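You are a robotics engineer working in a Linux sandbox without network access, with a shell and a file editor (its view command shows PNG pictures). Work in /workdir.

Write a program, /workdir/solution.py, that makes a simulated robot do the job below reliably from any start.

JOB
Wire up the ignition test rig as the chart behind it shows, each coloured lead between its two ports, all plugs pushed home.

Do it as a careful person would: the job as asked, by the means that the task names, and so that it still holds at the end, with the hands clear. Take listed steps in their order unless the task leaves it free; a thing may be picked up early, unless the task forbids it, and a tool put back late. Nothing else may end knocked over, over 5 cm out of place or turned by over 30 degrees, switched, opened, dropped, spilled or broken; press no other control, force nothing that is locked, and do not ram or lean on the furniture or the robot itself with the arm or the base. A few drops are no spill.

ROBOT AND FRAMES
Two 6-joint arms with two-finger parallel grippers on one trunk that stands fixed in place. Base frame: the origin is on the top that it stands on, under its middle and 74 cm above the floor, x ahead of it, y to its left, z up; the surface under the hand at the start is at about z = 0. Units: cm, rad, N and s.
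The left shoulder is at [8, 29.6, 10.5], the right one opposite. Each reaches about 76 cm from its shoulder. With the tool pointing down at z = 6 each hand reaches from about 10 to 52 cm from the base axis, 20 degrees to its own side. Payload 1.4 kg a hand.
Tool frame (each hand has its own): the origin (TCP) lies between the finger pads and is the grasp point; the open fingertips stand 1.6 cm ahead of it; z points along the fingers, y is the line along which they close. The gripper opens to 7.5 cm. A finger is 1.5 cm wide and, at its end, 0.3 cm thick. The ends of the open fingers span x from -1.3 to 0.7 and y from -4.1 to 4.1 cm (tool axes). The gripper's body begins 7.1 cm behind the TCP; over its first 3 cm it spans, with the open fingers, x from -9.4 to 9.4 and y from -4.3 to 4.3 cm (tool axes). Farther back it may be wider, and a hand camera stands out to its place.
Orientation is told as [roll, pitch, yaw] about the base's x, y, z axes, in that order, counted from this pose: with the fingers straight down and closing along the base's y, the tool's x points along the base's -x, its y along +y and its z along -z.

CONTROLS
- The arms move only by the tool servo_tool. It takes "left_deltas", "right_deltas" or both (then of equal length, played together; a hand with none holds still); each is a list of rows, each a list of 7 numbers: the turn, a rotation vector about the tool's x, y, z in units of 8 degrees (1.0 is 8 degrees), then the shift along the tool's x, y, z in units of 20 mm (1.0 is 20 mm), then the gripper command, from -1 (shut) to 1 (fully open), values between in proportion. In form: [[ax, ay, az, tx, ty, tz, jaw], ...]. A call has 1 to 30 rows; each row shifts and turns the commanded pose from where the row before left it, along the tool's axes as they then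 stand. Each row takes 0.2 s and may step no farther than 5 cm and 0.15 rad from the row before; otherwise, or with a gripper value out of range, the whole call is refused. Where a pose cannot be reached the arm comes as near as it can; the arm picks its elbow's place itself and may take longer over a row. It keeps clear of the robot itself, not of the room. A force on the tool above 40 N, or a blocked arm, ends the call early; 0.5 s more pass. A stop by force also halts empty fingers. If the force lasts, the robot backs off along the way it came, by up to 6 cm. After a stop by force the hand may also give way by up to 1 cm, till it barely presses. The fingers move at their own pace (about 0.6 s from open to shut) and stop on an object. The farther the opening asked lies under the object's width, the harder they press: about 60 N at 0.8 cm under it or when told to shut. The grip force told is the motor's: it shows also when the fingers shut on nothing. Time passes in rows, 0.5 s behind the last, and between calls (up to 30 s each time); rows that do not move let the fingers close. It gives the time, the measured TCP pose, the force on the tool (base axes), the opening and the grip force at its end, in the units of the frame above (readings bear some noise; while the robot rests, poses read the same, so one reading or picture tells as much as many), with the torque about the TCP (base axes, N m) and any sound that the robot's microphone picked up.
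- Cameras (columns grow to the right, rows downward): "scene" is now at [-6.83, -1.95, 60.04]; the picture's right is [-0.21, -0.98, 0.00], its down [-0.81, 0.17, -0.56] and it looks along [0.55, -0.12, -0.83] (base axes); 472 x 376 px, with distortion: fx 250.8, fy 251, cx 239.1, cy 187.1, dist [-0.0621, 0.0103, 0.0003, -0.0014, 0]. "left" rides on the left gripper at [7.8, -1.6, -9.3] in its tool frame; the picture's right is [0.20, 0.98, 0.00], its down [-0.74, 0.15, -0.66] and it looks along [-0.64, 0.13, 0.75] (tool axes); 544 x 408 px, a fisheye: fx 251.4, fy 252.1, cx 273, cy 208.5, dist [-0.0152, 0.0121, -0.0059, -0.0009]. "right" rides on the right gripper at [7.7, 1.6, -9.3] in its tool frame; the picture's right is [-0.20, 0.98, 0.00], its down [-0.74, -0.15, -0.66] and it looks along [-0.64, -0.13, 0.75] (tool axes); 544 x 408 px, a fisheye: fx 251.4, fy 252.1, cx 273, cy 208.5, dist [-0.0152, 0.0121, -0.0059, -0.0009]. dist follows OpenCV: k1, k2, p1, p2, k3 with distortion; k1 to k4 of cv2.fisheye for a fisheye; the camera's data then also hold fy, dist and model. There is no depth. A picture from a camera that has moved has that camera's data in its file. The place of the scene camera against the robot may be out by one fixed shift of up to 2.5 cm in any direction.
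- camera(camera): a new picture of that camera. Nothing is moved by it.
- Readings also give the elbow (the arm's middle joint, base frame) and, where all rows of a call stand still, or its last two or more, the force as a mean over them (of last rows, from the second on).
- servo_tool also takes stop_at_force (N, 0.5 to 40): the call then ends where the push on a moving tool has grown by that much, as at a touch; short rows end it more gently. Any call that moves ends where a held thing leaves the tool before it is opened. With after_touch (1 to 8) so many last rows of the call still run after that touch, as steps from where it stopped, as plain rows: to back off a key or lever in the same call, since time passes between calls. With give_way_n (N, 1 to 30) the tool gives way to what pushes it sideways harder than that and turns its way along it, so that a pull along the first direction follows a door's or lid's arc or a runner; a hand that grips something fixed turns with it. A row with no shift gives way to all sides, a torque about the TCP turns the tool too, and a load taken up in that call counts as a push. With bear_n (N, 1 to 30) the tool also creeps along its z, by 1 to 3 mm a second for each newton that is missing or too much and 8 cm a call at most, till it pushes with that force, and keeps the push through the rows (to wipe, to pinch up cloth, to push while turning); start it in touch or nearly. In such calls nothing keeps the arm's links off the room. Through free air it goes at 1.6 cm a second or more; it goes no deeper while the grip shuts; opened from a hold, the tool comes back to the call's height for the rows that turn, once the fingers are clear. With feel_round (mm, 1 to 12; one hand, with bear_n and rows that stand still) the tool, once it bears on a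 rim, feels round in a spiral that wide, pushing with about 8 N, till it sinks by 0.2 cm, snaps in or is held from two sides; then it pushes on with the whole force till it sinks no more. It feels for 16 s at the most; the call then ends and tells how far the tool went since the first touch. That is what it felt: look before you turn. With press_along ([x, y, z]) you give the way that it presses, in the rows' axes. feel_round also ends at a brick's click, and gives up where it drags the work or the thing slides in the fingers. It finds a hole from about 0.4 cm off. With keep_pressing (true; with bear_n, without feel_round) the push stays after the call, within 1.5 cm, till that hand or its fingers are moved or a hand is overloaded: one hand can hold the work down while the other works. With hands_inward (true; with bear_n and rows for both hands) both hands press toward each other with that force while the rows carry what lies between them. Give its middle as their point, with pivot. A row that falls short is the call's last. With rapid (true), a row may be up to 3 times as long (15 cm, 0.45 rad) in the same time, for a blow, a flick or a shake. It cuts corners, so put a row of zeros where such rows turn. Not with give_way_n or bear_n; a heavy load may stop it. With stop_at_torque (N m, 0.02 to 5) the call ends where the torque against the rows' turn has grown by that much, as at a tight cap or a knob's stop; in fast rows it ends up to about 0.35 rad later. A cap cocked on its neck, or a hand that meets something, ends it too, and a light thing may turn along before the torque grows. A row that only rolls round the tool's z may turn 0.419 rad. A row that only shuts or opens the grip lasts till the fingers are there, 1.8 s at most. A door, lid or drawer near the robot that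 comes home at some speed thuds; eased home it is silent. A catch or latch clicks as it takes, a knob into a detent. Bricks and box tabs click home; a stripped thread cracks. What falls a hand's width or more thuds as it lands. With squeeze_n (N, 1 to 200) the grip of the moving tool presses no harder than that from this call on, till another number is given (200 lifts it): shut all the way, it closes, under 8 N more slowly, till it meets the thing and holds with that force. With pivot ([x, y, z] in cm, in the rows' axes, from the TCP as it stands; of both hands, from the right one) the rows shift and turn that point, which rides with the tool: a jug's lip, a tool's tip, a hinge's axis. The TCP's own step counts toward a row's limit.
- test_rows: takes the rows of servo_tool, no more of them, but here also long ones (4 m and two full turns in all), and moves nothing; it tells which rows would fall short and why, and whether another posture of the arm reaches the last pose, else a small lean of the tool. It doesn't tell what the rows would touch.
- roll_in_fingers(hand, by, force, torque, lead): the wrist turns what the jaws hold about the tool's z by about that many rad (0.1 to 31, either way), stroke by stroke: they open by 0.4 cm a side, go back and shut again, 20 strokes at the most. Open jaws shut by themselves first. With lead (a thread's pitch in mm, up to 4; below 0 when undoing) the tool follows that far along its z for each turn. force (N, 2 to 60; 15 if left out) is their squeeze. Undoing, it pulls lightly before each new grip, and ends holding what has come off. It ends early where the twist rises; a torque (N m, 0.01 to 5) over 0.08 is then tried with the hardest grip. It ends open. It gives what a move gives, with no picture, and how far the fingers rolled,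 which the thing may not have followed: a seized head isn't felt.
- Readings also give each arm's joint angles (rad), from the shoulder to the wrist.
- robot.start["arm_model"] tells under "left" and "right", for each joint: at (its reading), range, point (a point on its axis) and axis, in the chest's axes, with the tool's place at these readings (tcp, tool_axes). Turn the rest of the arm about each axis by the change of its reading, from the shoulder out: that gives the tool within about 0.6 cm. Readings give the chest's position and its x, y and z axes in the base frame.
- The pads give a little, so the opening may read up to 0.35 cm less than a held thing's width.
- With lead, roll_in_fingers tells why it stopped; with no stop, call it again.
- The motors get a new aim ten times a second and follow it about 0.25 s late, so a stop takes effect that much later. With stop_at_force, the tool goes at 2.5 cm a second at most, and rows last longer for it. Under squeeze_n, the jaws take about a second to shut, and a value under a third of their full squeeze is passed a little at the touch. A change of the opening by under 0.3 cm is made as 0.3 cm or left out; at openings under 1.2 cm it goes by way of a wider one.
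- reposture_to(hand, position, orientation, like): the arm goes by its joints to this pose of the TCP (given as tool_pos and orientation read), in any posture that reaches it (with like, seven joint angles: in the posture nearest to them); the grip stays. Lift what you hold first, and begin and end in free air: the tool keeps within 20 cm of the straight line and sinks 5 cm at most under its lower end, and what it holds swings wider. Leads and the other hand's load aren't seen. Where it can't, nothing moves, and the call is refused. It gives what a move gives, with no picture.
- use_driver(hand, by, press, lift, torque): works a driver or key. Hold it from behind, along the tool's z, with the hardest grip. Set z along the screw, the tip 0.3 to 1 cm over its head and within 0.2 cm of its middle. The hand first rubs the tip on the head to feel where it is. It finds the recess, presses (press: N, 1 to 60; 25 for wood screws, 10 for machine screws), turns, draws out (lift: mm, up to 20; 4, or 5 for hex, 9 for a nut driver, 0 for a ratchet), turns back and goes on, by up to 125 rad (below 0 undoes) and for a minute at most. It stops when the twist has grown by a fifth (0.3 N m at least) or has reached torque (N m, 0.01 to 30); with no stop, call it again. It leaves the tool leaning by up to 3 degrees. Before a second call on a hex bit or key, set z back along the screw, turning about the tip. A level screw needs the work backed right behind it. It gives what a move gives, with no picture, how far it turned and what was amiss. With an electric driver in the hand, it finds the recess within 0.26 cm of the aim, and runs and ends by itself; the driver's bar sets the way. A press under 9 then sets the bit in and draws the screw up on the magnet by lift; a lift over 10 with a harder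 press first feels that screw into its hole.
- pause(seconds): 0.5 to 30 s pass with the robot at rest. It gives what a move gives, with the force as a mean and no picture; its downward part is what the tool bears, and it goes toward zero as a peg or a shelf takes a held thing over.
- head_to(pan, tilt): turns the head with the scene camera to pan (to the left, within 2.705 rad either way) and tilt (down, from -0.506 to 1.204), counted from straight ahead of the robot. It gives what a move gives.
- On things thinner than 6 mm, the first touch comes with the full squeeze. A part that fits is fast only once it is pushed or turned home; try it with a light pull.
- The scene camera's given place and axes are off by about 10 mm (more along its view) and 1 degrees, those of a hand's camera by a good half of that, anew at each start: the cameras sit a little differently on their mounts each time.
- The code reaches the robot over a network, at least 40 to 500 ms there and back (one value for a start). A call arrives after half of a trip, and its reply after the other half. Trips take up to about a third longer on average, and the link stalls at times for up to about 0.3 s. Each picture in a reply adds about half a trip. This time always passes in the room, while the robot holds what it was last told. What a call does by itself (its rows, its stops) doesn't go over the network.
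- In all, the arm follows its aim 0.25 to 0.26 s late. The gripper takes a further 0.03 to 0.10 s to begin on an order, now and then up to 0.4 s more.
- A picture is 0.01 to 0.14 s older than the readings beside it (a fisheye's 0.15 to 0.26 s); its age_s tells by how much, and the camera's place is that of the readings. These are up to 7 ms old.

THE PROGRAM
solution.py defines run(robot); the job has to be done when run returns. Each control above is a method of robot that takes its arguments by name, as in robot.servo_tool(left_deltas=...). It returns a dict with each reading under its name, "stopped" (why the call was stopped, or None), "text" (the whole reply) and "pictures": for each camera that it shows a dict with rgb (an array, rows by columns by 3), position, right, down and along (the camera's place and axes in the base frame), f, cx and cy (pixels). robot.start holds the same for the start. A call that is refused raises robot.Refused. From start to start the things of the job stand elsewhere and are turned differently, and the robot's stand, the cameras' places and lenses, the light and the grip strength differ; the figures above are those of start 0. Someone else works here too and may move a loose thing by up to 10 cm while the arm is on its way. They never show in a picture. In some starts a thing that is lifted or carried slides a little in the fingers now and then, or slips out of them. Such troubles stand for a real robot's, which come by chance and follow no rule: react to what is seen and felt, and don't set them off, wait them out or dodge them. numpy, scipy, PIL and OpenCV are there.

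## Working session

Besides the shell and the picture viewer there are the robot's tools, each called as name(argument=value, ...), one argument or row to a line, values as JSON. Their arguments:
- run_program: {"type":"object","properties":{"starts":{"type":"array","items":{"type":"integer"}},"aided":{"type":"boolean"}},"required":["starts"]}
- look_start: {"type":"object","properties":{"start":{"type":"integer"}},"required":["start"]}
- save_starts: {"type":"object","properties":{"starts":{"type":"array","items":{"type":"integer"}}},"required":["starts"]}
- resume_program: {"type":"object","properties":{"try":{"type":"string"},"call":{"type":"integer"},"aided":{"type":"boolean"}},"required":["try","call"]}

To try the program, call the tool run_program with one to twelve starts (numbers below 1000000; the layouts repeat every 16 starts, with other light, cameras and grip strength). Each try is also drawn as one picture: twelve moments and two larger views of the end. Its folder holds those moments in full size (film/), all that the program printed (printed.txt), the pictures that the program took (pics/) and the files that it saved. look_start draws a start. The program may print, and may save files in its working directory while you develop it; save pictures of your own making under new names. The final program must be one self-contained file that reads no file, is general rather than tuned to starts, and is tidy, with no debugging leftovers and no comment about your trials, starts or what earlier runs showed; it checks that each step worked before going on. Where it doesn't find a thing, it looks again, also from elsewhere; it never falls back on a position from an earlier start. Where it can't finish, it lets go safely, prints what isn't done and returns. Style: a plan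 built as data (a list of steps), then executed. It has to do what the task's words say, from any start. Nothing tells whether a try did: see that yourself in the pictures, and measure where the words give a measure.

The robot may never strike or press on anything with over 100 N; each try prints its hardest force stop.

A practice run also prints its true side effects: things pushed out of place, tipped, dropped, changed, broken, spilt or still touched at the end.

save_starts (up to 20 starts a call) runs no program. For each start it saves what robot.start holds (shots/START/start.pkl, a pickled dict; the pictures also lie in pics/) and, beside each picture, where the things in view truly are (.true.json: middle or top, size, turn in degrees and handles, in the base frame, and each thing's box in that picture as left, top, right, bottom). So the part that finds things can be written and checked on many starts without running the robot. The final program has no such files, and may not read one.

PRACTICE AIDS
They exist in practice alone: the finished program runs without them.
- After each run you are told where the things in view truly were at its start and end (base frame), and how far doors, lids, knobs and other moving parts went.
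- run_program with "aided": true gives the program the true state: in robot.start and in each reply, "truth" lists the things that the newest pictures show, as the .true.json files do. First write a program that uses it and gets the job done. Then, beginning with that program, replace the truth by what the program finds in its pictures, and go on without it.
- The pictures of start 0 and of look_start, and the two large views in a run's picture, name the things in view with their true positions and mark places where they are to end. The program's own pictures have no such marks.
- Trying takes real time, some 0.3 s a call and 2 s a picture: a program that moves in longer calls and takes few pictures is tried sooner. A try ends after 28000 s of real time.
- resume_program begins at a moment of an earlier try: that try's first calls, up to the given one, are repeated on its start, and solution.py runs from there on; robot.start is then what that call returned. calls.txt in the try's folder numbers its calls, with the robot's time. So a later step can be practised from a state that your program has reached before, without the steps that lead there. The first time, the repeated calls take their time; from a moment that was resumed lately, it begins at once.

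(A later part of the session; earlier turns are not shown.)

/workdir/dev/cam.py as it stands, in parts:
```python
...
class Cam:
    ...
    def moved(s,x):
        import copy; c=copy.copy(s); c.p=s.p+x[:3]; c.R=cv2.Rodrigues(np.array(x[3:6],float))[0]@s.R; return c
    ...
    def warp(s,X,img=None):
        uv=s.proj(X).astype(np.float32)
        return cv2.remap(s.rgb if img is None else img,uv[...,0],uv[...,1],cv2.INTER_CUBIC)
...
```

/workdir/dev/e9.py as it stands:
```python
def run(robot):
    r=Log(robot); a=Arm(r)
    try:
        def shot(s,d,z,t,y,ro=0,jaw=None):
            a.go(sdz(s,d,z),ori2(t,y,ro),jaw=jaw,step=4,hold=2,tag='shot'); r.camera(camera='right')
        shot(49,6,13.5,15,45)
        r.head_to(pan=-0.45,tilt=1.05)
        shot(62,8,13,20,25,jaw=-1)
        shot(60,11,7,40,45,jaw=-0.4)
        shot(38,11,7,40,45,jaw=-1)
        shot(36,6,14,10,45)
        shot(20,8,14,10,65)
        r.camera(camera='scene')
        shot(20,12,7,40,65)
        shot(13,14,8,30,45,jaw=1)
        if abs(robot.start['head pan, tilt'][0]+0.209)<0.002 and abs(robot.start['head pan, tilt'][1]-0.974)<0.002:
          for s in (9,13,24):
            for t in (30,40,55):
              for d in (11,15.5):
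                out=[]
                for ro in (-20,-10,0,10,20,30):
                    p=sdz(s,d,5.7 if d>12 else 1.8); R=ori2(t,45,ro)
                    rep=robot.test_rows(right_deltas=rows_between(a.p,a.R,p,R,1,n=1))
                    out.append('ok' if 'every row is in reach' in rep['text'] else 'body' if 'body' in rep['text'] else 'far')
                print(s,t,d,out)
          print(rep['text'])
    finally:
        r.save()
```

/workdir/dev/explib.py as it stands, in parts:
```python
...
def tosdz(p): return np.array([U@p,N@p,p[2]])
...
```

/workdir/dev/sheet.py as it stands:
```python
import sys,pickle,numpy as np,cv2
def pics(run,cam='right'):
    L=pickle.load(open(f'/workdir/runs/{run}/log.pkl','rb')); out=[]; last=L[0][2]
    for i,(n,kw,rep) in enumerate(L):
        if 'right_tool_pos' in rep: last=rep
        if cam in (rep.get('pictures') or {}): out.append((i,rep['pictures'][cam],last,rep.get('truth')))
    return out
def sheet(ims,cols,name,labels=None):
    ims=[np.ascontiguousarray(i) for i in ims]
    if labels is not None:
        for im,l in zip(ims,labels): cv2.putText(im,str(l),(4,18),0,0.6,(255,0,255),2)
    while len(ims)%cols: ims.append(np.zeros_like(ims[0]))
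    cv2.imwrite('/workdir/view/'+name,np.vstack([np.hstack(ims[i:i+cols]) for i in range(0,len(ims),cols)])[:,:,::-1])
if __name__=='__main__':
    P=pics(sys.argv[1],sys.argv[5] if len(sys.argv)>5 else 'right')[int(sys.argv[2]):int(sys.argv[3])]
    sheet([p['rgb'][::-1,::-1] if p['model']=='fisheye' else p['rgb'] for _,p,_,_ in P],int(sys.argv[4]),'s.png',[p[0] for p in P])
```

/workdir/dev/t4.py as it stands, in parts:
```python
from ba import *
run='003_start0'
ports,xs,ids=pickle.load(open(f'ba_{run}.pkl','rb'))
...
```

run_program(
  starts=[0,1,2,3,4,5,6,7],
  aided=true,
)

```text
start 0: the program ran to its end; ended at 51 s after 126 calls; force stops 0; side effects: none; picture: runs/010_start0/film.png
truly, at the start (base frame, cm): red lead middle [15.0, -10.8, 0.4]; red plug middle [15.6, -1.2, 0.6], turned -58.0 degrees; red plug middle [24.1, -12.9, 0.7], turned -45.0 degrees; yellow lead middle [16.1, -11.9, 0.4]; yellow plug middle [12.3, 4.7, 0.6], turned -45.0 degrees; yellow plug middle [32.7, -15.4, 0.6], turned -46.0 degrees; green lead middle [35.4, -41.3, 0.2]; green plug middle [32.3, -24.5, 0.6], turned -47.0 degrees; green plug middle [51.9, -45.8, 0.6], turned -47.0 degrees; white lead middle [48.7, -40.1, 0.3]; white plug middle [45.3, -30.7, 0.6], turned -33.0 degrees; white plug middle [58.7, -39.5, 0.6], turned -33.0 degrees
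truly, at the end (base frame, cm): red lead middle [15.0, -10.8, 0.4]; red plug middle [15.6, -1.2, 0.6], turned -58.0 degrees; red plug middle [24.1, -12.9, 0.7], turned -45.0 degrees; yellow lead middle [16.1, -11.9, 0.4]; yellow plug middle [12.3, 4.7, 0.6], turned -45.0 degrees; yellow plug middle [32.7, -15.4, 0.6], turned -46.0 degrees; green lead middle [35.4, -41.3, 0.2]; green plug middle [32.3, -24.5, 0.6], turned -47.0 degrees; white plug middle [45.3, -30.7, 0.6], turned -33.0 degrees; white plug middle [58.7, -39.5, 0.6], turned -33.0 degrees
shot t=2.5 cmd [49.   6.  13.5] err [-0.03 -0.12 -0.09] [-0.4 -0.2 -0.2] F [1.6 1.7 1.6] op 7.49 0.1 {}
shot t=6.3 cmd [62.  8. 13.] err [ 0.05 -0.09 -0.07] [-0.2 -0.3 -0. ] F [-4.2 -2.7 -2.3] op 0.0 38.8 {}
shot t=9.0 cmd [60. 11.  7.] err [-0.   -0.16 -0.01] [-0.2 -0.1 -0.2] F [ 2.7  2.3 -0.2] op 2.2 0.1 {}
shot t=11.8 cmd [38. 11.  7.] err [-0.18  0.04 -0.04] [-0.3 -0.   0. ] F [ 1.1  1.6 -0.4] op 0.0 46.2 {}
shot t=14.4 cmd [36.  6. 14.] err [ 0.01 -0.    0.02] [ 0.1 -0.2  0.3] F [-0.7 -1.6 -1.4] op 0.0 45.9 {}
shot t=16.9 cmd [20.  8. 14.] err [-0.05 -0.06  0.01] [-0.1  0.3  0.1] F [ 0.2 -2.2 -1.3] op 0.0 46.1 {}
shot t=19.8 cmd [20. 12.  7.] err [0.01 0.01 0.01] [-0.1 -0.2 -0.3] F [-0.4  0.4  1.1] op 0.0 46.7 {}
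shot t=22.2 cmd [13. 14.  8.] err [ 0.01 -0.01 -0.1 ] [0.  0.2 0.2] F [ 0.7 -2.  -0.5] op 7.49 0.1 {}
9 30 11 ['body', 'ok', 'ok', 'ok', 'ok', 'ok']
9 30 15.5 ['ok', 'ok', 'ok', 'ok', 'ok', 'ok']
9 40 11 ['ok', 'ok', 'ok', 'ok', 'ok', 'ok']
9 40 15.5 ['ok', 'ok', 'ok', 'ok', 'ok', 'ok']
9 55 11 ['ok', 'ok', 'ok', 'ok', 'ok', 'ok']
9 55 15.5 ['ok', 'ok', 'ok', 'ok', 'ok', 'ok']
13 30 11 ['ok', 'ok', 'ok', 'ok', 'ok', 'ok']
13 30 15.5 ['ok', 'ok', 'ok', 'ok', 'ok', 'ok']
13 40 11 ['ok', 'ok', 'ok', 'ok', 'ok', 'ok']
13 40 15.5 ['ok', 'ok', 'ok', 'ok', 'ok', 'ok']
13 55 11 ['ok', 'ok', 'ok', 'ok', 'ok', 'ok']
13 55 15.5 ['ok', 'ok', 'ok', 'ok', 'ok', 'ok']
24 30 11 ['ok', 'ok', 'ok', 'ok', 'ok', 'ok']
24 30 15.5 ['ok', 'ok', 'ok', 'ok', 'ok', 'ok']
24 40 11 ['ok', 'ok', 'ok', 'ok', 'ok', 'ok']
24 40 15.5 ['ok', 'ok', 'ok', 'ok', 'ok', 'ok']
24 55 11 ['ok', 'ok', 'ok', 'ok', 'ok', 'ok']
24 55 15.5 ['ok', 'ok', 'ok', 'ok', 'ok', 'ok']
every row is in reach

start 1: the program ran to its end; ended at 29 s after 18 calls; force stops 0; side effects: none; picture: runs/010_start1/film.png
truly, at the start (base frame, cm): red lead middle [21.8, -18.5, 0.3]; red plug middle [24.7, -9.0, 0.6], turned -71.0 degrees; red plug middle [30.2, -23.9, 0.6], turned -70.0 degrees; yellow lead middle [15.8, -9.4, 0.3]; yellow plug middle [12.1, 6.6, 0.6], turned -47.0 degrees; yellow plug middle [32.2, -11.5, 0.6], turned -37.0 degrees; green lead middle [45.3, -43.6, 0.2]; green plug middle [38.4, -27.9, 0.6], turned -34.0 degrees; green plug middle [62.5, -44.1, 0.6], turned -34.0 degrees; white lead middle [44.0, -40.9, 0.3]; white plug middle [43.9, -30.9, 0.6], turned -53.0 degrees
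truly, at the end (base frame, cm): red lead middle [21.8, -18.5, 0.3]; red plug middle [24.7, -9.0, 0.6], turned -71.0 degrees; red plug middle [30.2, -23.9, 0.6], turned -70.0 degrees; yellow lead middle [15.8, -9.4, 0.3]; yellow plug middle [12.1, 6.6, 0.6], turned -47.0 degrees; yellow plug middle [32.2, -11.5, 0.6], turned -37.0 degrees; green lead middle [45.3, -43.6, 0.2]; green plug middle [62.5, -44.1, 0.6], turned -34.0 degrees; white plug middle [53.6, -43.7, 0.6], turned -53.0 degrees
shot t=2.6 cmd [49.   6.  13.5] err [ 0.08  0.   -0.01] [-0.3  0.  -0.2] F [1.1 2.1 0.5] op 7.49 0.0 {}
shot t=7.4 cmd [62.  8. 13.] err [-0.03 -0.07 -0.05] [-0.  -0.1  0.2] F [2.8 1.3 0.8] op 0.0 35.7 {}
shot t=10.7 cmd [60. 11.  7.] err [-0.09 -0.06  0.02] [-0.1  0.1 -0. ] F [2.4 2.1 0.3] op 2.2 0.0 {}
shot t=14.0 cmd [38. 11.  7.] err [-0.08 -0.06  0.05] [-0.1  0.2  0.1] F [1.4 2.1 1.1] op 0.0 40.1 {}
shot t=17.3 cmd [36.  6. 14.] err [-0.04 -0.05 -0.05] [ 0.2 -0.2  0.2] F [-0.4 -2.3 -1. ] op 0.0 40.0 {}
shot t=20.6 cmd [20.  8. 14.] err [-0.12 -0.17  0.06] [-0.2  0.2  0.3] F [ 0.4 -2.8 -1. ] op 0.0 39.9 {}
shot t=24.6 cmd [20. 12.  7.] err [-0.05  0.03 -0.02] [-0.1  0.  -0.2] F [-0.8  1.8  0. ] op 0.0 40.1 {}
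shot t=27.7 cmd [13. 14.  8.] err [-0.06  0.07  0.  ] [0.1 0.  0.3] F [ 1.2 -2.8 -0.7] op 7.49 0.0 {}

start 2: the program ran to its end; ended at 21 s after 18 calls; force stops 0; side effects: none; picture: runs/010_start2/film.png
truly, at the start (base frame, cm): red lead middle [18.3, -11.2, 0.3]; red plug middle [14.6, -1.9, 0.6], turned -32.0 degrees; red plug middle [28.3, -10.3, 0.6], turned -32.0 degrees; yellow lead middle [13.5, -17.6, 0.2]; yellow plug middle [9.7, -0.9, 0.6], turned -45.0 degrees; yellow plug middle [30.1, -21.5, 0.6], turned -45.0 degrees; green lead middle [43.2, -45.1, 0.2]; green plug middle [38.5, -28.6, 0.6], turned -42.0 degrees; white lead middle [44.4, -33.1, 0.8]; white plug middle [42.9, -23.1, 0.6], turned -46.0 degrees; white plug middle [54.0, -34.6, 0.6], turned -46.0 degrees
truly, at the end (base frame, cm): red lead middle [18.3, -11.2, 0.3]; red plug middle [14.6, -1.9, 0.6], turned -32.0 degrees; red plug middle [28.3, -10.3, 0.6], turned -32.0 degrees; yellow lead middle [13.5, -17.6, 0.2]; yellow plug middle [9.7, -0.9, 0.6], turned -45.0 degrees; yellow plug middle [30.1, -21.5, 0.6], turned -45.0 degrees; green lead middle [43.2, -45.1, 0.2]; white plug middle [42.9, -23.1, 0.6], turned -46.0 degrees
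shot t=2.4 cmd [49.   6.  13.5] err [-0.09  0.   -0.03] [-0.2  0.1 -0.3] F [2.1 2.9 0.9] op 7.5 0.0 {}
shot t=6.0 cmd [62.  8. 13.] err [ 0.18  0.1  -0.16] [-0.1 -0.3  0.2] F [-4.2 -2.2 -1.4] op 0.0 40.9 {}
shot t=8.5 cmd [60. 11.  7.] err [-0.1   0.04 -0.04] [-0.2  0.1 -0. ] F [ 0.4  0.1 -0.3] op 2.2 0.0 {}
shot t=11.1 cmd [38. 11.  7.] err [-0.12 -0.13 -0.2 ] [-0.3  0.2  0.1] F [1.2 2.1 0.4] op 0.0 45.7 {}
shot t=13.5 cmd [36.  6. 14.] err [-0.14 -0.02  0.04] [0.2 0.1 0.3] F [-0.8 -1.6 -1.9] op 0.0 45.7 {}
shot t=15.9 cmd [20.  8. 14.] err [-0.24 -0.17 -0.01] [0.1 0.3 0.1] F [ 0.1 -1.8 -1. ] op 0.0 45.3 {}
shot t=18.6 cmd [20. 12.  7.] err [-0.02 -0.16  0.01] [-0.1 -0.1 -0.2] F [-1.8  1.7  0. ] op 0.0 45.5 {}
shot t=20.8 cmd [13. 14.  8.] err [ 0.11 -0.06  0.13] [0.3 0.2 0.4] F [ 1.6 -2.1 -1.4] op 7.5 0.0 {}

start 3: the program ran to its end; ended at 26 s after 18 calls; force stops 0; side effects: none; picture: runs/010_start3/film.png
truly, at the start (base frame, cm): red lead middle [18.2, -11.8, 0.3]; red plug middle [20.4, -2.0, 0.6], turned -66.0 degrees; red plug middle [26.9, -16.6, 0.6], turned -66.0 degrees; yellow lead middle [16.0, -15.7, 0.2]; yellow plug middle [12.8, 1.1, 0.6], turned -47.0 degrees; yellow plug middle [32.6, -20.1, 0.6], turned -47.0 degrees; green lead middle [41.6, -38.4, 0.2]; green plug middle [37.9, -21.7, 0.6], turned -45.0 degrees; white lead middle [45.1, -40.0, 0.3]; white plug middle [40.8, -31.0, 0.6], turned -28.0 degrees; white plug middle [54.9, -38.5, 0.6], turned -28.0 degrees
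truly, at the end (base frame, cm): red lead middle [18.2, -11.8, 0.3]; red plug middle [20.4, -2.0, 0.6], turned -66.0 degrees; red plug middle [26.9, -16.6, 0.6], turned -66.0 degrees; yellow lead middle [16.0, -15.7, 0.2]; yellow plug middle [12.8, 1.1, 0.6], turned -47.0 degrees; yellow plug middle [32.6, -20.1, 0.6], turned -47.0 degrees; green plug middle [37.9, -21.7, 0.6], turned -45.0 degrees; green plug middle [58.3, -42.4, 0.6], turned -45.0 degrees; white plug middle [54.9, -38.5, 0.6], turned -28.0 degrees
shot t=2.5 cmd [49.   6.  13.5] err [ 0.03  0.05 -0.05] [-0.3  0.  -0.3] F [1.1 1.3 0.6] op 7.5 0.1 {}
shot t=6.8 cmd [62.  8. 13.] err [-0.02  0.2   0.03] [ 0.1 -0.3 -0. ] F [-3.3 -1.6 -1.9] op 0.0 35.1 {}
shot t=9.7 cmd [60. 11.  7.] err [0.05 0.07 0.02] [-0.1  0.2 -0.4] F [1.9 0.6 0.2] op 2.2 0.1 {}
shot t=12.8 cmd [38. 11.  7.] err [ 0.06  0.05 -0.15] [-0.1  0.2  0.3] F [1.5 2.3 0.3] op 0.0 38.8 {}
shot t=15.8 cmd [36.  6. 14.] err [0.02 0.02 0.09] [0.3 0.3 0.1] F [ 0.8 -2.1 -1.5] op 0.0 38.2 {}
shot t=18.7 cmd [20.  8. 14.] err [ 0.06 -0.06  0.15] [0.1 0.4 0.3] F [ 0.6 -0.8  1. ] op 0.0 38.5 {}
shot t=22.2 cmd [20. 12.  7.] err [0.03 0.05 0.19] [-0.1  0.  -0.1] F [-1.8  2.3 -0.6] op 0.0 39.5 {}
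shot t=25.0 cmd [13. 14.  8.] err [-0.18 -0.02  0.  ] [0.4 0.1 0.1] F [ 1.1 -1.1 -1.3] op 7.5 0.1 {}

start 4: the program ran to its end; ended at 21 s after 18 calls; force stops 0; side effects: none; picture: runs/010_start4/film.png
truly, at the start (base frame, cm): red lead middle [24.0, -20.0, 0.3]; red plug middle [23.9, -10.2, 0.6], turned -51.0 degrees; red plug middle [33.9, -22.7, 0.6], turned -51.0 degrees; yellow lead middle [16.4, -20.9, 0.3]; yellow plug middle [19.2, -4.0, 0.6], turned -67.0 degrees; yellow plug middle [30.4, -30.8, 0.6], turned -67.0 degrees; green lead middle [30.3, -42.8, 0.2]; green plug middle [27.1, -26.0, 0.6], turned -47.0 degrees; green plug middle [46.8, -47.3, 0.6], turned -47.0 degrees; white lead middle [43.6, -35.9, 0.3]; white plug middle [43.0, -26.0, 0.6], turned -50.0 degrees; white plug middle [53.3, -38.2, 0.6], turned -50.0 degrees
truly, at the end (base frame, cm): red lead middle [24.0, -20.0, 0.3]; red plug middle [23.9, -10.2, 0.6], turned -51.0 degrees; red plug middle [33.9, -22.7, 0.6], turned -51.0 degrees; yellow lead middle [16.4, -20.9, 0.3]; yellow plug middle [19.2, -4.0, 0.6], turned -67.0 degrees; yellow plug middle [30.4, -30.8, 0.6], turned -67.0 degrees; green lead middle [30.3, -42.8, 0.2]; green plug middle [27.1, -26.0, 0.6], turned -47.0 degrees; white plug middle [43.0, -26.0, 0.6], turned -50.0 degrees; white plug middle [53.3, -38.2, 0.6], turned -50.0 degrees
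shot t=2.4 cmd [49.   6.  13.5] err [0.02 0.05 0.14] [ 0.  -0.  -0.1] F [-2.2 -0.9 -0.3] op 7.49 0.1 {}
shot t=6.1 cmd [62.  8. 13.] err [-0.04 -0.26 -0.05] [-0.1 -0.3  0.3] F [-3.  -2.3 -1.4] op 0.0 38.7 {}
shot t=8.5 cmd [60. 11.  7.] err [-0.07 -0.06  0.13] [-0.   0.  -0.2] F [2.2 1.2 0.2] op 2.18 0.1 {}
shot t=11.1 cmd [38. 11.  7.] err [0.07 0.   0.22] [-0.   0.1  0.1] F [0.9 2.3 0.1] op 0.0 38.6 {}
shot t=13.6 cmd [36.  6. 14.] err [ 0.14 -0.02  0.07] [0.3 0.  0.2] F [-0.8 -1.6 -1.4] op 0.0 39.1 {}
shot t=16.0 cmd [20.  8. 14.] err [-0.13  0.05  0.03] [0.  0.  0.1] F [-0.6  1.6  0.8] op 0.0 38.3 {}
shot t=18.8 cmd [20. 12.  7.] err [ 0.04  0.12 -0.12] [-0.2 -0.1 -0.1] F [-0.8  2.6  1.3] op 0.0 38.9 {}
shot t=21.0 cmd [13. 14.  8.] err [-0.05  0.28 -0.02] [0.1 0.1 0.1] F [ 1.6 -2.4 -0.5] op 7.49 0.0 {}

start 5: the program ran to its end; ended at 24 s after 18 calls; force stops 0; side effects: none; picture: runs/010_start5/film.png
truly, at the start (base frame, cm): red lead middle [10.3, -9.5, 0.3]; red plug middle [10.2, 0.2, 0.6], turned -55.0 degrees; red plug middle [20.1, -12.1, 0.6], turned -53.0 degrees; yellow lead middle [14.9, -17.7, 0.3]; yellow plug middle [21.2, -2.1, 0.6], turned -79.0 degrees; yellow plug middle [27.3, -30.2, 0.6], turned -84.0 degrees; green lead middle [40.4, -39.1, 0.2]; green plug middle [32.4, -23.3, 0.6], turned -33.0 degrees; green plug middle [56.8, -39.0, 0.6], turned -33.0 degrees; white lead middle [40.1, -33.0, 0.3]; white plug middle [40.4, -23.0, 0.6], turned -55.0 degrees; white plug middle [49.5, -36.2, 0.6], turned -55.0 degrees
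truly, at the end (base frame, cm): red lead middle [10.3, -9.5, 0.3]; red plug middle [10.2, 0.2, 0.6], turned -55.0 degrees; red plug middle [20.1, -12.1, 0.6], turned -53.0 degrees; yellow lead middle [14.9, -17.7, 0.3]; yellow plug middle [21.2, -2.1, 0.6], turned -79.0 degrees; yellow plug middle [27.3, -30.2, 0.6], turned -84.0 degrees; green lead middle [40.4, -39.1, 0.2]; green plug middle [32.4, -23.3, 0.6], turned -33.0 degrees; green plug middle [56.8, -39.0, 0.6], turned -33.0 degrees; white lead middle [40.1, -33.0, 0.3]; white plug middle [40.4, -23.0, 0.6], turned -55.0 degrees
shot t=2.5 cmd [49.   6.  13.5] err [-0.04 -0.03 -0.06] [-0.1  0.  -0.3] F [1.3 2.3 1. ] op 7.49 0.0 {}
shot t=6.5 cmd [62.  8. 13.] err [ 0.12 -0.05  0.05] [-0.1 -0.2  0.4] F [-3.3 -2.5 -1.5] op 0.0 37.3 {}
shot t=9.1 cmd [60. 11.  7.] err [ 0.16 -0.04 -0.08] [-0.2  0.  -0.3] F [2.9 1.3 0.6] op 2.21 0.0 {}
shot t=12.0 cmd [38. 11.  7.] err [-0.01 -0.12 -0.06] [-0.1  0.1  0.1] F [1.3 1.4 0.9] op 0.0 42.7 {}
shot t=14.7 cmd [36.  6. 14.] err [-0.11 -0.05  0.01] [0.2 0.  0.3] F [ 0.4 -1.1 -1. ] op 0.0 42.5 {}
shot t=17.4 cmd [20.  8. 14.] err [-0.05 -0.33 -0.22] [-0.1  0.2  0.4] F [ 0.1 -2.8 -1.8] op 0.0 42.7 {}
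shot t=20.5 cmd [20. 12.  7.] err [ 0.03 -0.09 -0.08] [-0.3 -0.1 -0.2] F [0.1 2.8 0.8] op 0.0 42.6 {}
shot t=22.9 cmd [13. 14.  8.] err [-0.12  0.02 -0.04] [0.1 0.1 0.3] F [ 1.1 -2.4 -0.5] op 7.49 0.0 {}

start 6: the program ran to its end; ended at 23 s after 18 calls; force stops 0; side effects: none; picture: runs/010_start6/film.png
truly, at the start (base frame, cm): red lead middle [20.7, -16.6, 0.3]; red plug middle [15.4, -8.1, 0.6], turned -21.0 degrees; red plug middle [30.3, -14.0, 0.6], turned -21.0 degrees; yellow lead middle [18.8, -16.5, 0.2]; yellow plug middle [12.1, -0.8, 0.6], turned -35.0 degrees; yellow plug middle [35.9, -17.4, 0.6], turned -35.0 degrees; green lead middle [41.2, -42.9, 0.2]; green plug middle [37.0, -26.3, 0.6], turned -44.0 degrees; white lead middle [44.7, -41.8, 0.3]; white plug middle [41.1, -32.5, 0.6], turned -32.0 degrees; white plug middle [54.7, -40.9, 0.6], turned -32.0 degrees
truly, at the end (base frame, cm): red lead middle [20.7, -16.6, 0.3]; red plug middle [15.4, -8.1, 0.6], turned -21.0 degrees; red plug middle [30.3, -14.0, 0.6], turned -21.0 degrees; yellow lead middle [18.8, -16.5, 0.2]; yellow plug middle [12.1, -0.8, 0.6], turned -35.0 degrees; yellow plug middle [35.9, -17.4, 0.6], turned -35.0 degrees; green lead middle [41.2, -42.9, 0.2]; green plug middle [37.0, -26.3, 0.6], turned -44.0 degrees
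shot t=2.5 cmd [49.   6.  13.5] err [-0.   -0.04 -0.07] [-0.1 -0.1 -0.1] F [3.  3.2 1.6] op 7.5 0.1 {}
shot t=6.3 cmd [62.  8. 13.] err [-0.14 -0.07 -0.09] [-0.1 -0.4  0.2] F [-4.2 -1.8 -1.2] op 0.0 35.8 {}
shot t=9.0 cmd [60. 11.  7.] err [-0.07 -0.03 -0.07] [-0.2  0.1  0. ] F [1.  0.7 0.3] op 2.2 0.0 {}
shot t=11.9 cmd [38. 11.  7.] err [-0.03 -0.22 -0.07] [-0.2  0.3  0.2] F [-2.1 -1.8 -0.7] op 0.0 42.0 {}
shot t=14.5 cmd [36.  6. 14.] err [ 0.01 -0.02  0.14] [0.2 0.  0.1] F [-0.6 -2.2 -3.1] op 0.0 42.2 {}
shot t=17.2 cmd [20.  8. 14.] err [-0.09 -0.07  0.11] [ 0.1  0.2 -0. ] F [ 1.  -1.3 -0.5] op 0.0 42.3 {}
shot t=20.3 cmd [20. 12.  7.] err [-0.01 -0.07 -0.01] [ 0.  -0.1 -0.4] F [-0.7  2.   1.7] op 0.0 42.0 {}
shot t=22.8 cmd [13. 14.  8.] err [ 0.05 -0.07  0.11] [0.1 0.2 0.3] F [ 1.1 -2.3 -0.8] op 7.5 0.0 {}

start 7: the program ran to its end; ended at 23 s after 18 calls; force stops 0; side effects: none; picture: runs/010_start7/film.png
truly, at the start (base frame, cm): red lead middle [22.9, -18.7, 0.3]; red plug middle [22.4, -8.6, 0.6], turned -49.0 degrees; red plug middle [32.4, -20.9, 0.6], turned -47.0 degrees; yellow lead middle [16.0, -10.0, 0.3]; yellow plug middle [12.1, 6.6, 0.6], turned -45.0 degrees; yellow plug middle [32.8, -13.4, 0.6], turned -45.0 degrees; green lead middle [39.8, -47.5, 0.2]; green plug middle [30.7, -33.1, 0.6], turned -26.0 degrees; white lead middle [42.1, -37.5, 0.3]; white plug middle [42.1, -27.6, 0.6], turned -53.0 degrees; white plug middle [51.7, -40.4, 0.6], turned -53.0 degrees
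truly, at the end (base frame, cm): red lead middle [22.9, -18.7, 0.3]; red plug middle [22.4, -8.6, 0.6], turned -49.0 degrees; red plug middle [32.4, -20.9, 0.6], turned -47.0 degrees; yellow lead middle [16.0, -10.0, 0.3]; yellow plug middle [12.1, 6.6, 0.6], turned -45.0 degrees; yellow plug middle [32.8, -13.4, 0.6], turned -45.0 degrees; green lead middle [39.8, -47.5, 0.2]; green plug middle [56.8, -45.6, 0.6], turned -26.0 degrees; white plug middle [42.1, -27.6, 0.6], turned -53.0 degrees
shot t=2.5 cmd [49.   6.  13.5] err [-0.01 -0.09 -0.04] [-0.2 -0.2 -0.2] F [2.3 2.5 1.9] op 7.5 0.0 {}
shot t=6.3 cmd [62.  8. 13.] err [ 0.17 -0.25  0.05] [-0.2 -0.1  0. ] F [-3.1 -2.7 -1.2] op 0.0 39.9 {}
shot t=8.8 cmd [60. 11.  7.] err [ 0.07 -0.15 -0.09] [-0.3  0.1 -0.1] F [3.2 0.8 0.3] op 2.21 0.0 {}
shot t=11.7 cmd [38. 11.  7.] err [-0.32 -0.05  0.  ] [-0.2  0.2  0.2] F [0.7 1.6 1.1] op 0.0 42.7 {}
shot t=14.4 cmd [36.  6. 14.] err [-0.09 -0.02  0.18] [-0.1  0.2  0.4] F [-0.3 -2.3 -0.3] op 0.0 42.8 {}
shot t=16.9 cmd [20.  8. 14.] err [-0.12  0.12  0.09] [-0.   0.1  0.1] F [-0.1 -2.1 -1.6] op 0.0 42.9 {}
shot t=20.1 cmd [20. 12.  7.] err [-0.03  0.03 -0.09] [-0.2  0.1 -0.1] F [-0.7  1.7  0.8] op 0.0 43.1 {}
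shot t=22.6 cmd [13. 14.  8.] err [-0.05  0.04 -0.04] [0.1 0.  0.3] F [ 1.1 -2.8 -1.3] op 7.5 0.1 {}
```

```bash
cd /workdir/dev; (cat explib.py; echo 'import builtins
def print(*a,**k):
    builtins.print(*a,file=open("detail.txt","a"))'; cat e9.py) > ../solution.py
```

```text
(no output)
```

run_program(
  starts=[8,9,10,11,12,13,14,15],
  aided=true,
)

```text
start 8: the program ran to its end; ended at 23 s after 18 calls; force stops 0; side effects: none; picture: runs/011_start8/film.png
truly, at the start (base frame, cm): red lead middle [21.3, -27.7, 0.3]; red plug middle [16.0, -19.3, 0.6], turned -21.0 degrees; red plug middle [30.9, -25.1, 0.6], turned -21.0 degrees; yellow lead middle [15.3, -10.6, 0.2]; yellow plug middle [11.4, 6.1, 0.6], turned -45.0 degrees; yellow plug middle [32.0, -14.3, 0.6], turned -45.0 degrees; green lead middle [42.8, -40.6, 0.2]; green plug middle [37.2, -24.5, 0.6], turned -39.0 degrees; green plug middle [59.8, -42.7, 0.6], turned -39.0 degrees; white lead middle [42.8, -38.5, 0.3]; white plug middle [38.3, -29.7, 0.6], turned -26.0 degrees; white plug middle [52.6, -36.8, 0.6], turned -26.0 degrees
truly, at the end (base frame, cm): red lead middle [21.3, -27.7, 0.3]; red plug middle [16.0, -19.3, 0.6], turned -21.0 degrees; red plug middle [30.9, -25.1, 0.6], turned -21.0 degrees; yellow lead middle [15.3, -10.6, 0.2]; yellow plug middle [11.4, 6.1, 0.6], turned -45.0 degrees; yellow plug middle [32.0, -14.3, 0.6], turned -45.0 degrees; green lead middle [42.8, -40.6, 0.2]; green plug middle [37.2, -24.5, 0.6], turned -39.0 degrees; green plug middle [59.8, -42.7, 0.6], turned -39.0 degrees; white plug middle [52.6, -36.8, 0.6], turned -26.0 degrees

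start 9: the program ran to its end; ended at 24 s after 18 calls; force stops 0; side effects: none; picture: runs/011_start9/film.png
truly, at the start (base frame, cm): red lead middle [13.9, -13.1, 0.3]; red plug middle [13.1, -3.2, 0.6], turned -49.0 degrees; red plug middle [23.7, -15.2, 0.6], turned -48.0 degrees; yellow lead middle [14.8, -17.4, 0.2]; yellow plug middle [9.0, -1.3, 0.6], turned -38.0 degrees; yellow plug middle [31.8, -19.2, 0.6], turned -38.0 degrees; green lead middle [38.0, -40.4, 0.2]; green plug middle [26.1, -27.5, 0.6], turned -8.0 degrees; green plug middle [53.6, -34.2, 0.6], turned -12.0 degrees; white lead middle [42.6, -42.0, 0.4]; white plug middle [41.5, -31.4, 0.6], turned -42.0 degrees; white plug middle [52.2, -44.7, 0.6], turned -51.0 degrees
truly, at the end (base frame, cm): red lead middle [13.9, -13.1, 0.3]; red plug middle [13.1, -3.2, 0.6], turned -49.0 degrees; red plug middle [23.7, -15.2, 0.6], turned -48.0 degrees; yellow lead middle [14.8, -17.4, 0.2]; yellow plug middle [9.0, -1.3, 0.6], turned -38.0 degrees; yellow plug middle [31.8, -19.2, 0.6], turned -38.0 degrees; green lead middle [38.0, -40.4, 0.2]; green plug middle [26.1, -27.5, 0.6], turned -8.0 degrees

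start 10: the program ran to its end; ended at 19 s after 18 calls; force stops 0; side effects: none; picture: runs/011_start10/film.png
truly, at the start (base frame, cm): red lead middle [18.2, -23.0, 0.4]; red plug middle [20.0, -13.1, 0.7], turned -63.0 degrees; red plug middle [27.2, -27.6, 0.6], turned -65.0 degrees; yellow lead middle [17.7, -14.1, 0.2]; yellow plug middle [16.1, 2.9, 0.6], turned -53.0 degrees; yellow plug middle [33.7, -20.1, 0.6], turned -52.0 degrees; green lead middle [43.3, -38.9, 0.2]; green plug middle [38.2, -22.6, 0.6], turned -40.0 degrees; green plug middle [60.3, -41.4, 0.6], turned -40.0 degrees; white lead middle [42.2, -36.3, 0.3]; white plug middle [39.6, -26.7, 0.6], turned -38.0 degrees; white plug middle [52.1, -36.6, 0.6], turned -38.0 degrees
truly, at the end (base frame, cm): red lead middle [18.2, -23.0, 0.4]; red plug middle [20.0, -13.1, 0.7], turned -63.0 degrees; red plug middle [27.2, -27.6, 0.6], turned -65.0 degrees; yellow lead middle [17.7, -14.1, 0.2]; yellow plug middle [16.1, 2.9, 0.6], turned -53.0 degrees; yellow plug middle [33.7, -20.1, 0.6], turned -52.0 degrees; green plug middle [38.2, -22.6, 0.6], turned -40.0 degrees; green plug middle [60.3, -41.4, 0.6], turned -40.0 degrees; white plug middle [39.6, -26.7, 0.6], turned -38.0 degrees

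start 11: the program ran to its end; ended at 24 s after 18 calls; force stops 0; side effects: none; picture: runs/011_start11/film.png
truly, at the start (base frame, cm): red lead middle [21.1, -14.5, 0.3]; red plug middle [17.5, -5.2, 0.6], turned -32.0 degrees; red plug middle [31.1, -13.7, 0.6], turned -32.0 degrees; yellow lead middle [17.9, -15.1, 0.2]; yellow plug middle [13.4, 1.4, 0.6], turned -43.0 degrees; yellow plug middle [34.6, -18.4, 0.6], turned -43.0 degrees; green lead middle [45.1, -45.5, 0.2]; green plug middle [38.3, -29.8, 0.6], turned -35.0 degrees; white lead middle [47.7, -40.2, 0.3]; white plug middle [44.3, -30.9, 0.6], turned -34.0 degrees; white plug middle [57.6, -39.7, 0.6], turned -34.0 degrees
truly, at the end (base frame, cm): red lead middle [21.1, -14.5, 0.3]; red plug middle [17.5, -5.2, 0.6], turned -32.0 degrees; red plug middle [31.1, -13.7, 0.6], turned -32.0 degrees; yellow lead middle [17.9, -15.1, 0.2]; yellow plug middle [13.4, 1.4, 0.6], turned -43.0 degrees; yellow plug middle [34.6, -18.4, 0.6], turned -43.0 degrees; green plug middle [62.2, -46.2, 0.6], turned -35.0 degrees; white plug middle [57.6, -39.7, 0.6], turned -34.0 degrees

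start 12: the program ran to its end; ended at 18 s after 18 calls; force stops 0; side effects: none; picture: runs/011_start12/film.png
truly, at the start (base frame, cm): red lead middle [18.2, -20.5, 0.4]; red plug middle [23.1, -11.8, 0.6], turned -83.0 degrees; red plug middle [25.0, -27.5, 0.6], turned -81.0 degrees; yellow lead middle [18.9, -18.4, 0.2]; yellow plug middle [12.1, -2.3, 0.6], turned -31.0 degrees; yellow plug middle [35.9, -18.7, 0.6], turned -35.0 degrees; green lead middle [37.3, -41.6, 0.2]; green plug middle [35.3, -24.6, 0.6], turned -51.0 degrees; green plug middle [53.5, -47.2, 0.6], turned -51.0 degrees; white lead middle [41.8, -39.9, 0.3]; white plug middle [38.0, -30.7, 0.6], turned -31.0 degrees; white plug middle [51.7, -38.9, 0.6], turned -31.0 degrees
truly, at the end (base frame, cm): red lead middle [18.2, -20.5, 0.4]; red plug middle [23.1, -11.8, 0.6], turned -83.0 degrees; red plug middle [25.0, -27.5, 0.6], turned -81.0 degrees; yellow lead middle [18.9, -18.4, 0.2]; yellow plug middle [12.1, -2.3, 0.6], turned -31.0 degrees; yellow plug middle [35.9, -18.7, 0.6], turned -35.0 degrees; green lead middle [37.3, -41.6, 0.2]; green plug middle [35.3, -24.6, 0.6], turned -51.0 degrees

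start 13: the program ran to its end; ended at 20 s after 18 calls; force stops 0; side effects: none; picture: runs/011_start13/film.png
truly, at the start (base frame, cm): red lead middle [19.2, -21.5, 0.3]; red plug middle [17.7, -11.6, 0.6], turned -45.0 degrees; red plug middle [29.4, -23.4, 0.6], turned -51.0 degrees; yellow lead middle [18.7, -13.3, 0.2]; yellow plug middle [14.4, 3.3, 0.6], turned -43.0 degrees; yellow plug middle [35.5, -16.6, 0.6], turned -44.0 degrees; green lead middle [45.2, -41.8, 0.2]; green plug middle [42.4, -25.0, 0.6], turned -49.0 degrees; white lead middle [39.0, -32.4, 0.4]; white plug middle [38.2, -22.6, 0.6], turned -50.0 degrees; white plug middle [48.8, -34.5, 0.6], turned -49.0 degrees
truly, at the end (base frame, cm): red lead middle [19.2, -21.5, 0.3]; red plug middle [17.7, -11.6, 0.6], turned -45.0 degrees; red plug middle [29.4, -23.4, 0.6], turned -51.0 degrees; yellow lead middle [18.7, -13.3, 0.2]; yellow plug middle [14.4, 3.3, 0.6], turned -43.0 degrees; yellow plug middle [35.5, -16.6, 0.6], turned -44.0 degrees; green plug middle [42.4, -25.0, 0.6], turned -49.0 degrees; green plug middle [61.7, -46.7, 0.6], turned -48.0 degrees; white plug middle [38.2, -22.6, 0.6], turned -50.0 degrees

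start 14: the program ran to its end; ended at 22 s after 18 calls; force stops 0; side effects: none; picture: runs/011_start14/film.png
truly, at the start (base frame, cm): red lead middle [17.0, -20.0, 0.4]; red plug middle [21.3, -11.0, 0.6], turned -79.0 degrees; red plug middle [24.4, -26.7, 0.6], turned -79.0 degrees; yellow lead middle [18.4, -15.5, 0.2]; yellow plug middle [12.4, 0.6, 0.6], turned -38.0 degrees; yellow plug middle [35.4, -17.2, 0.6], turned -38.0 degrees; green lead middle [40.1, -42.9, 0.2]; green plug middle [37.2, -26.0, 0.6], turned -48.0 degrees; white lead middle [50.7, -39.5, 0.3]; white plug middle [49.1, -29.6, 0.6], turned -45.0 degrees; white plug middle [60.5, -40.8, 0.6], turned -45.0 degrees
truly, at the end (base frame, cm): red lead middle [17.0, -20.0, 0.4]; red plug middle [21.3, -11.0, 0.6], turned -79.0 degrees; red plug middle [24.4, -26.7, 0.6], turned -79.0 degrees; yellow lead middle [18.4, -15.5, 0.2]; yellow plug middle [12.4, 0.6, 0.6], turned -38.0 degrees; yellow plug middle [35.4, -17.2, 0.6], turned -38.0 degrees; green lead middle [40.1, -42.9, 0.2]; green plug middle [37.2, -26.0, 0.6], turned -48.0 degrees; white lead middle [50.7, -39.5, 0.3]; white plug middle [49.1, -29.6, 0.6], turned -45.0 degrees; white plug middle [60.5, -40.8, 0.6], turned -45.0 degrees

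start 15: the program ran to its end; ended at 22 s after 18 calls; force stops 0; side effects: none; picture: runs/011_start15/film.png
truly, at the start (base frame, cm): red lead middle [16.9, -14.3, 0.3]; red plug middle [13.0, -5.0, 0.6], turned -31.0 degrees; red plug middle [26.8, -13.3, 0.6], turned -30.0 degrees; yellow lead middle [15.2, -13.7, 0.2]; yellow plug middle [11.1, 3.0, 0.6], turned -43.0 degrees; yellow plug middle [32.1, -17.0, 0.6], turned -44.0 degrees; green lead middle [41.5, -44.4, 0.2]; green plug middle [37.7, -27.8, 0.6], turned -45.0 degrees; green plug middle [58.1, -48.3, 0.6], turned -45.0 degrees; white lead middle [42.3, -40.5, 0.3]; white plug middle [41.0, -30.6, 0.6], turned -46.0 degrees; white plug middle [52.1, -42.1, 0.6], turned -46.0 degrees
truly, at the end (base frame, cm): red lead middle [16.9, -14.3, 0.3]; red plug middle [13.0, -5.0, 0.6], turned -31.0 degrees; red plug middle [26.8, -13.3, 0.6], turned -30.0 degrees; yellow lead middle [15.2, -13.7, 0.2]; yellow plug middle [11.1, 3.0, 0.6], turned -43.0 degrees; yellow plug middle [32.1, -17.0, 0.6], turned -44.0 degrees; green lead middle [41.5, -44.4, 0.2]; green plug middle [58.1, -48.3, 0.6], turned -45.0 degrees
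```

```bash
cd /workdir/dev; python3 sheet.py 010_start4 0 9 3; cp ../view/s.png ../view/s1.png
```

```text
(no output)
```

View /workdir/view/s1.png

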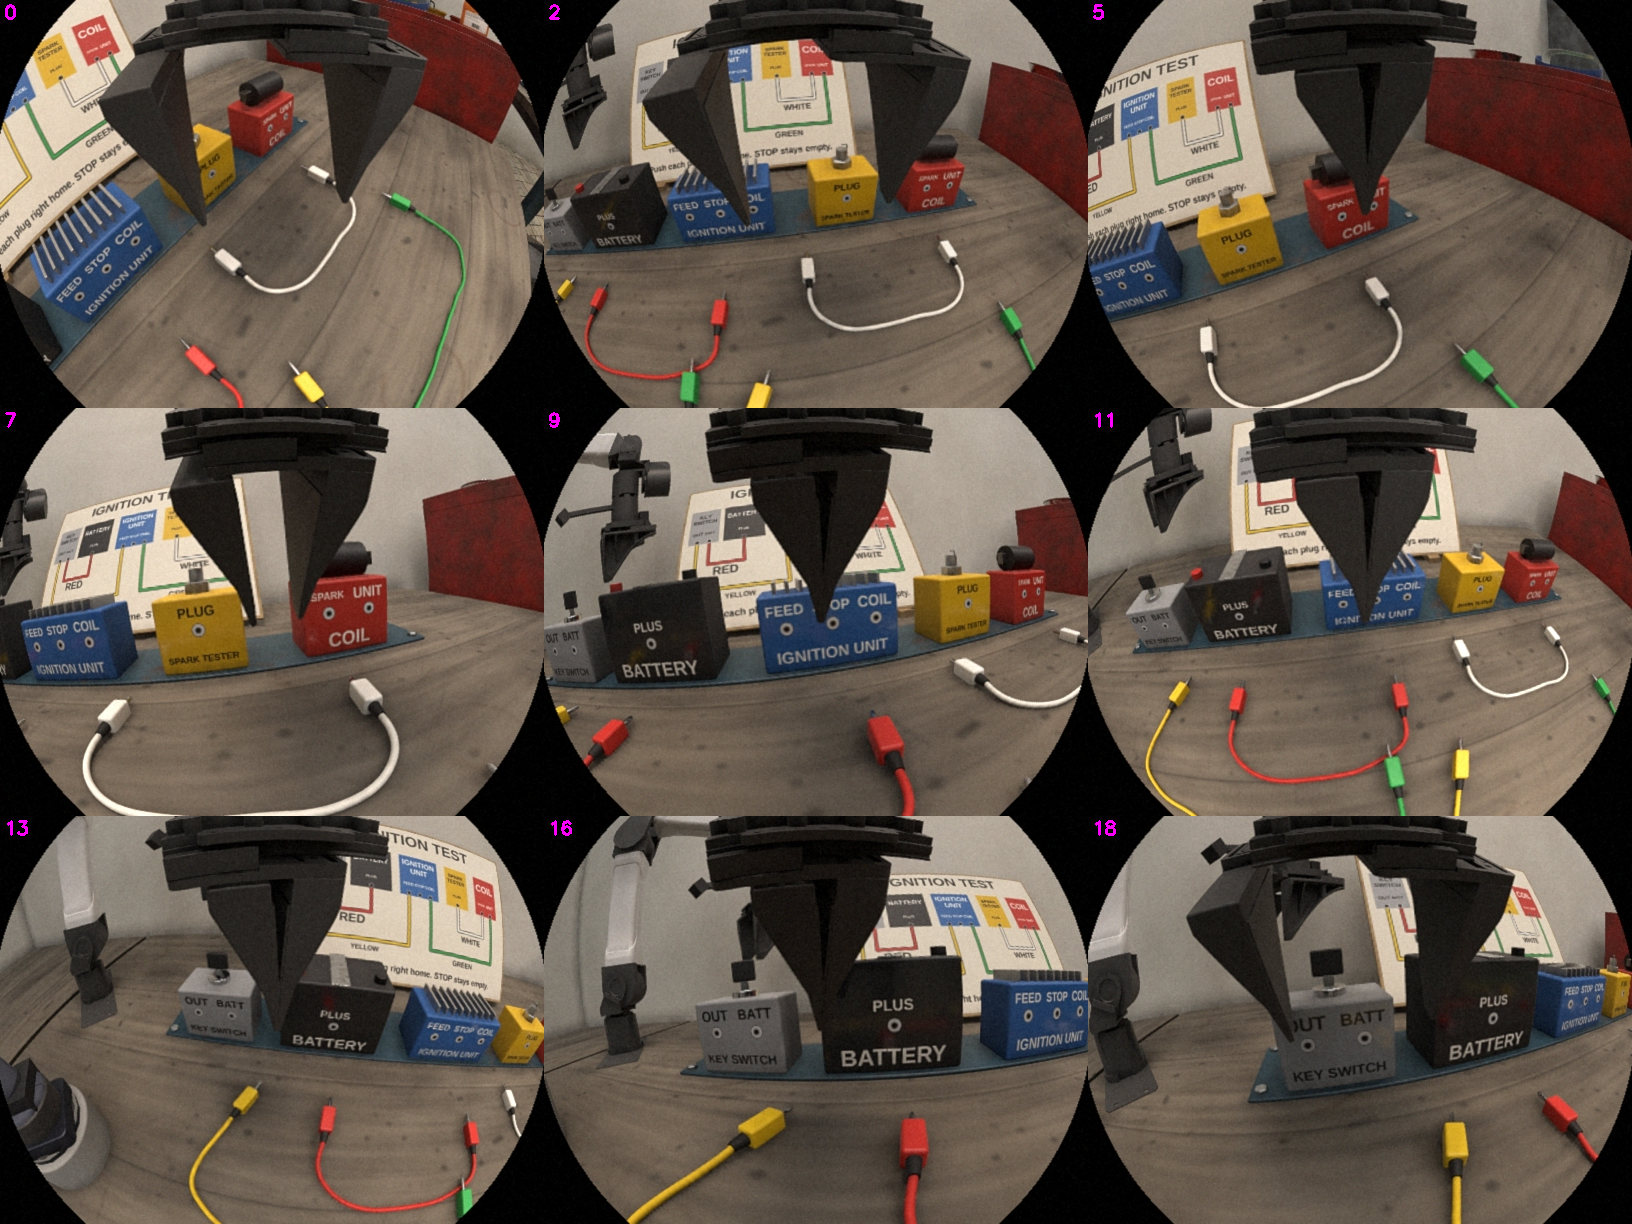

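```bash
cd /workdir/dev; cat > t8.py <<'EOF'
from ba import *
ports,xs,ids=pickle.load(open('ba_003_start0.pkl','rb'))
print(np.array([tosdz(p) for p in ports]).round(2))
PP={p[0]:p for p in pics('003_start0')}
P=np.array([tosdz(p) for p in ports]); d=np.polyfit(P[:,0],P[:,1],1); print(d, np.polyfit(P[:,0],P[:,2],1))
ims=[]
for i,s0 in ((15,3),(13,15),(11,31),(9,46),(7,59)):
    c=Cam(PP[i][1]).moved(xs[ids.index(i)])
    S,Zz=np.meshgrid(np.arange(s0,s0+18,1/30),np.arange(13,-2,-1/30))
    im=c.warp(S[...,None]*U+np.polyval(d,S)[...,None]*N+Zz[...,None]*Z).copy()
    for s in range(s0,s0+18):
        for z in range(-1,13): cv2.circle(im,(int((s-s0)*30),int((13-z)*30)),1,(255,0,255),-1)
        if s%2==0: cv2.putText(im,str(s),(int((s-s0)*30)-8,440),0,0.45,(255,255,0),1)
    for z in range(0,13,2): cv2.putText(im,str(z),(0,int((13-z)*30)+4),0,0.45,(255,255,0),1)
    ims.append(im)
sheet(ims,3,'s1.png')
EOF
python3 t8.py
```

```text
[[ 9.02 18.42  4.16]
 [13.02 18.42  4.15]
 [23.99 18.44  4.11]
 [36.17 18.48  4.04]
 [39.97 18.49  4.02]
 [43.77 18.5   4.  ]
 [54.48 18.57  3.91]
 [65.52 18.58  3.87]
 [69.52 18.58  3.85]]
[2.90952839e-03 1.83839709e+01] [-0.00535627  4.22300325]
```

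View /workdir/view/s1.png

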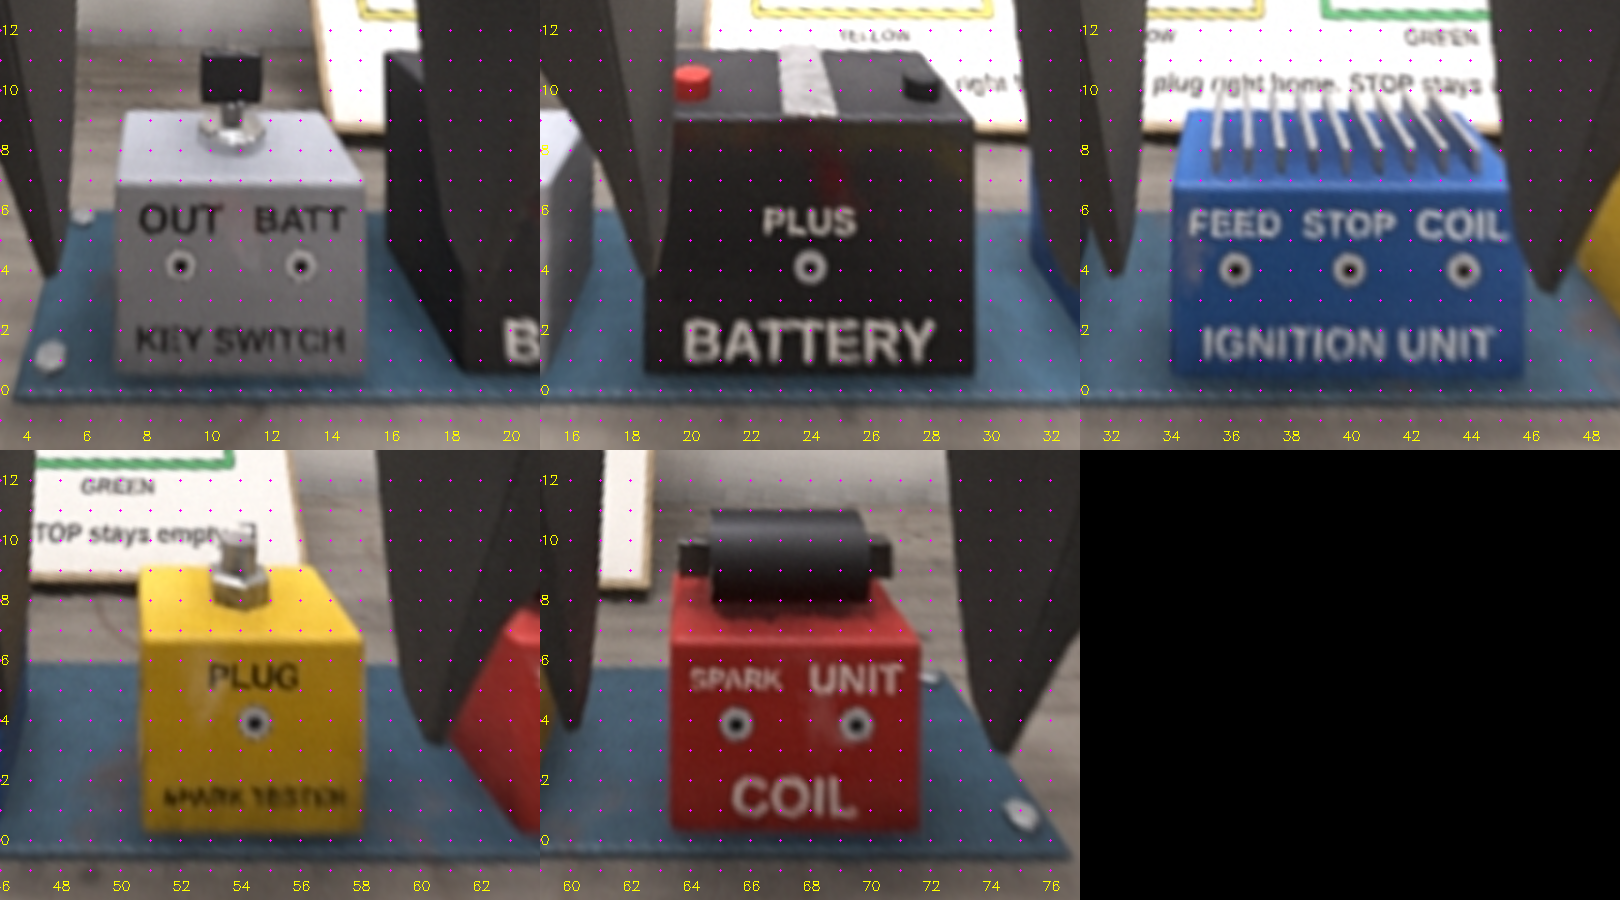

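```bash
cd /workdir/dev; cat > t9.py <<'EOF'
from cam import *
ims=[]
for run,i in (('010_start0',0),('011_start11',0),('011_start11',7),('011_start12',7)):
    p=[p for p in pics(run) if p[0]==i][0]
    im=p[1]['rgb'][::-1,::-1][30:250,80:440].astype(np.float32)/255
    im=(im**0.6*255).astype(np.uint8)
    ims.append(cv2.resize(im,None,fx=2.6,fy=2.6,interpolation=cv2.INTER_CUBIC))
sheet(ims,2,'s1.png')
EOF
python3 t9.py
```

```text
(no output)
```

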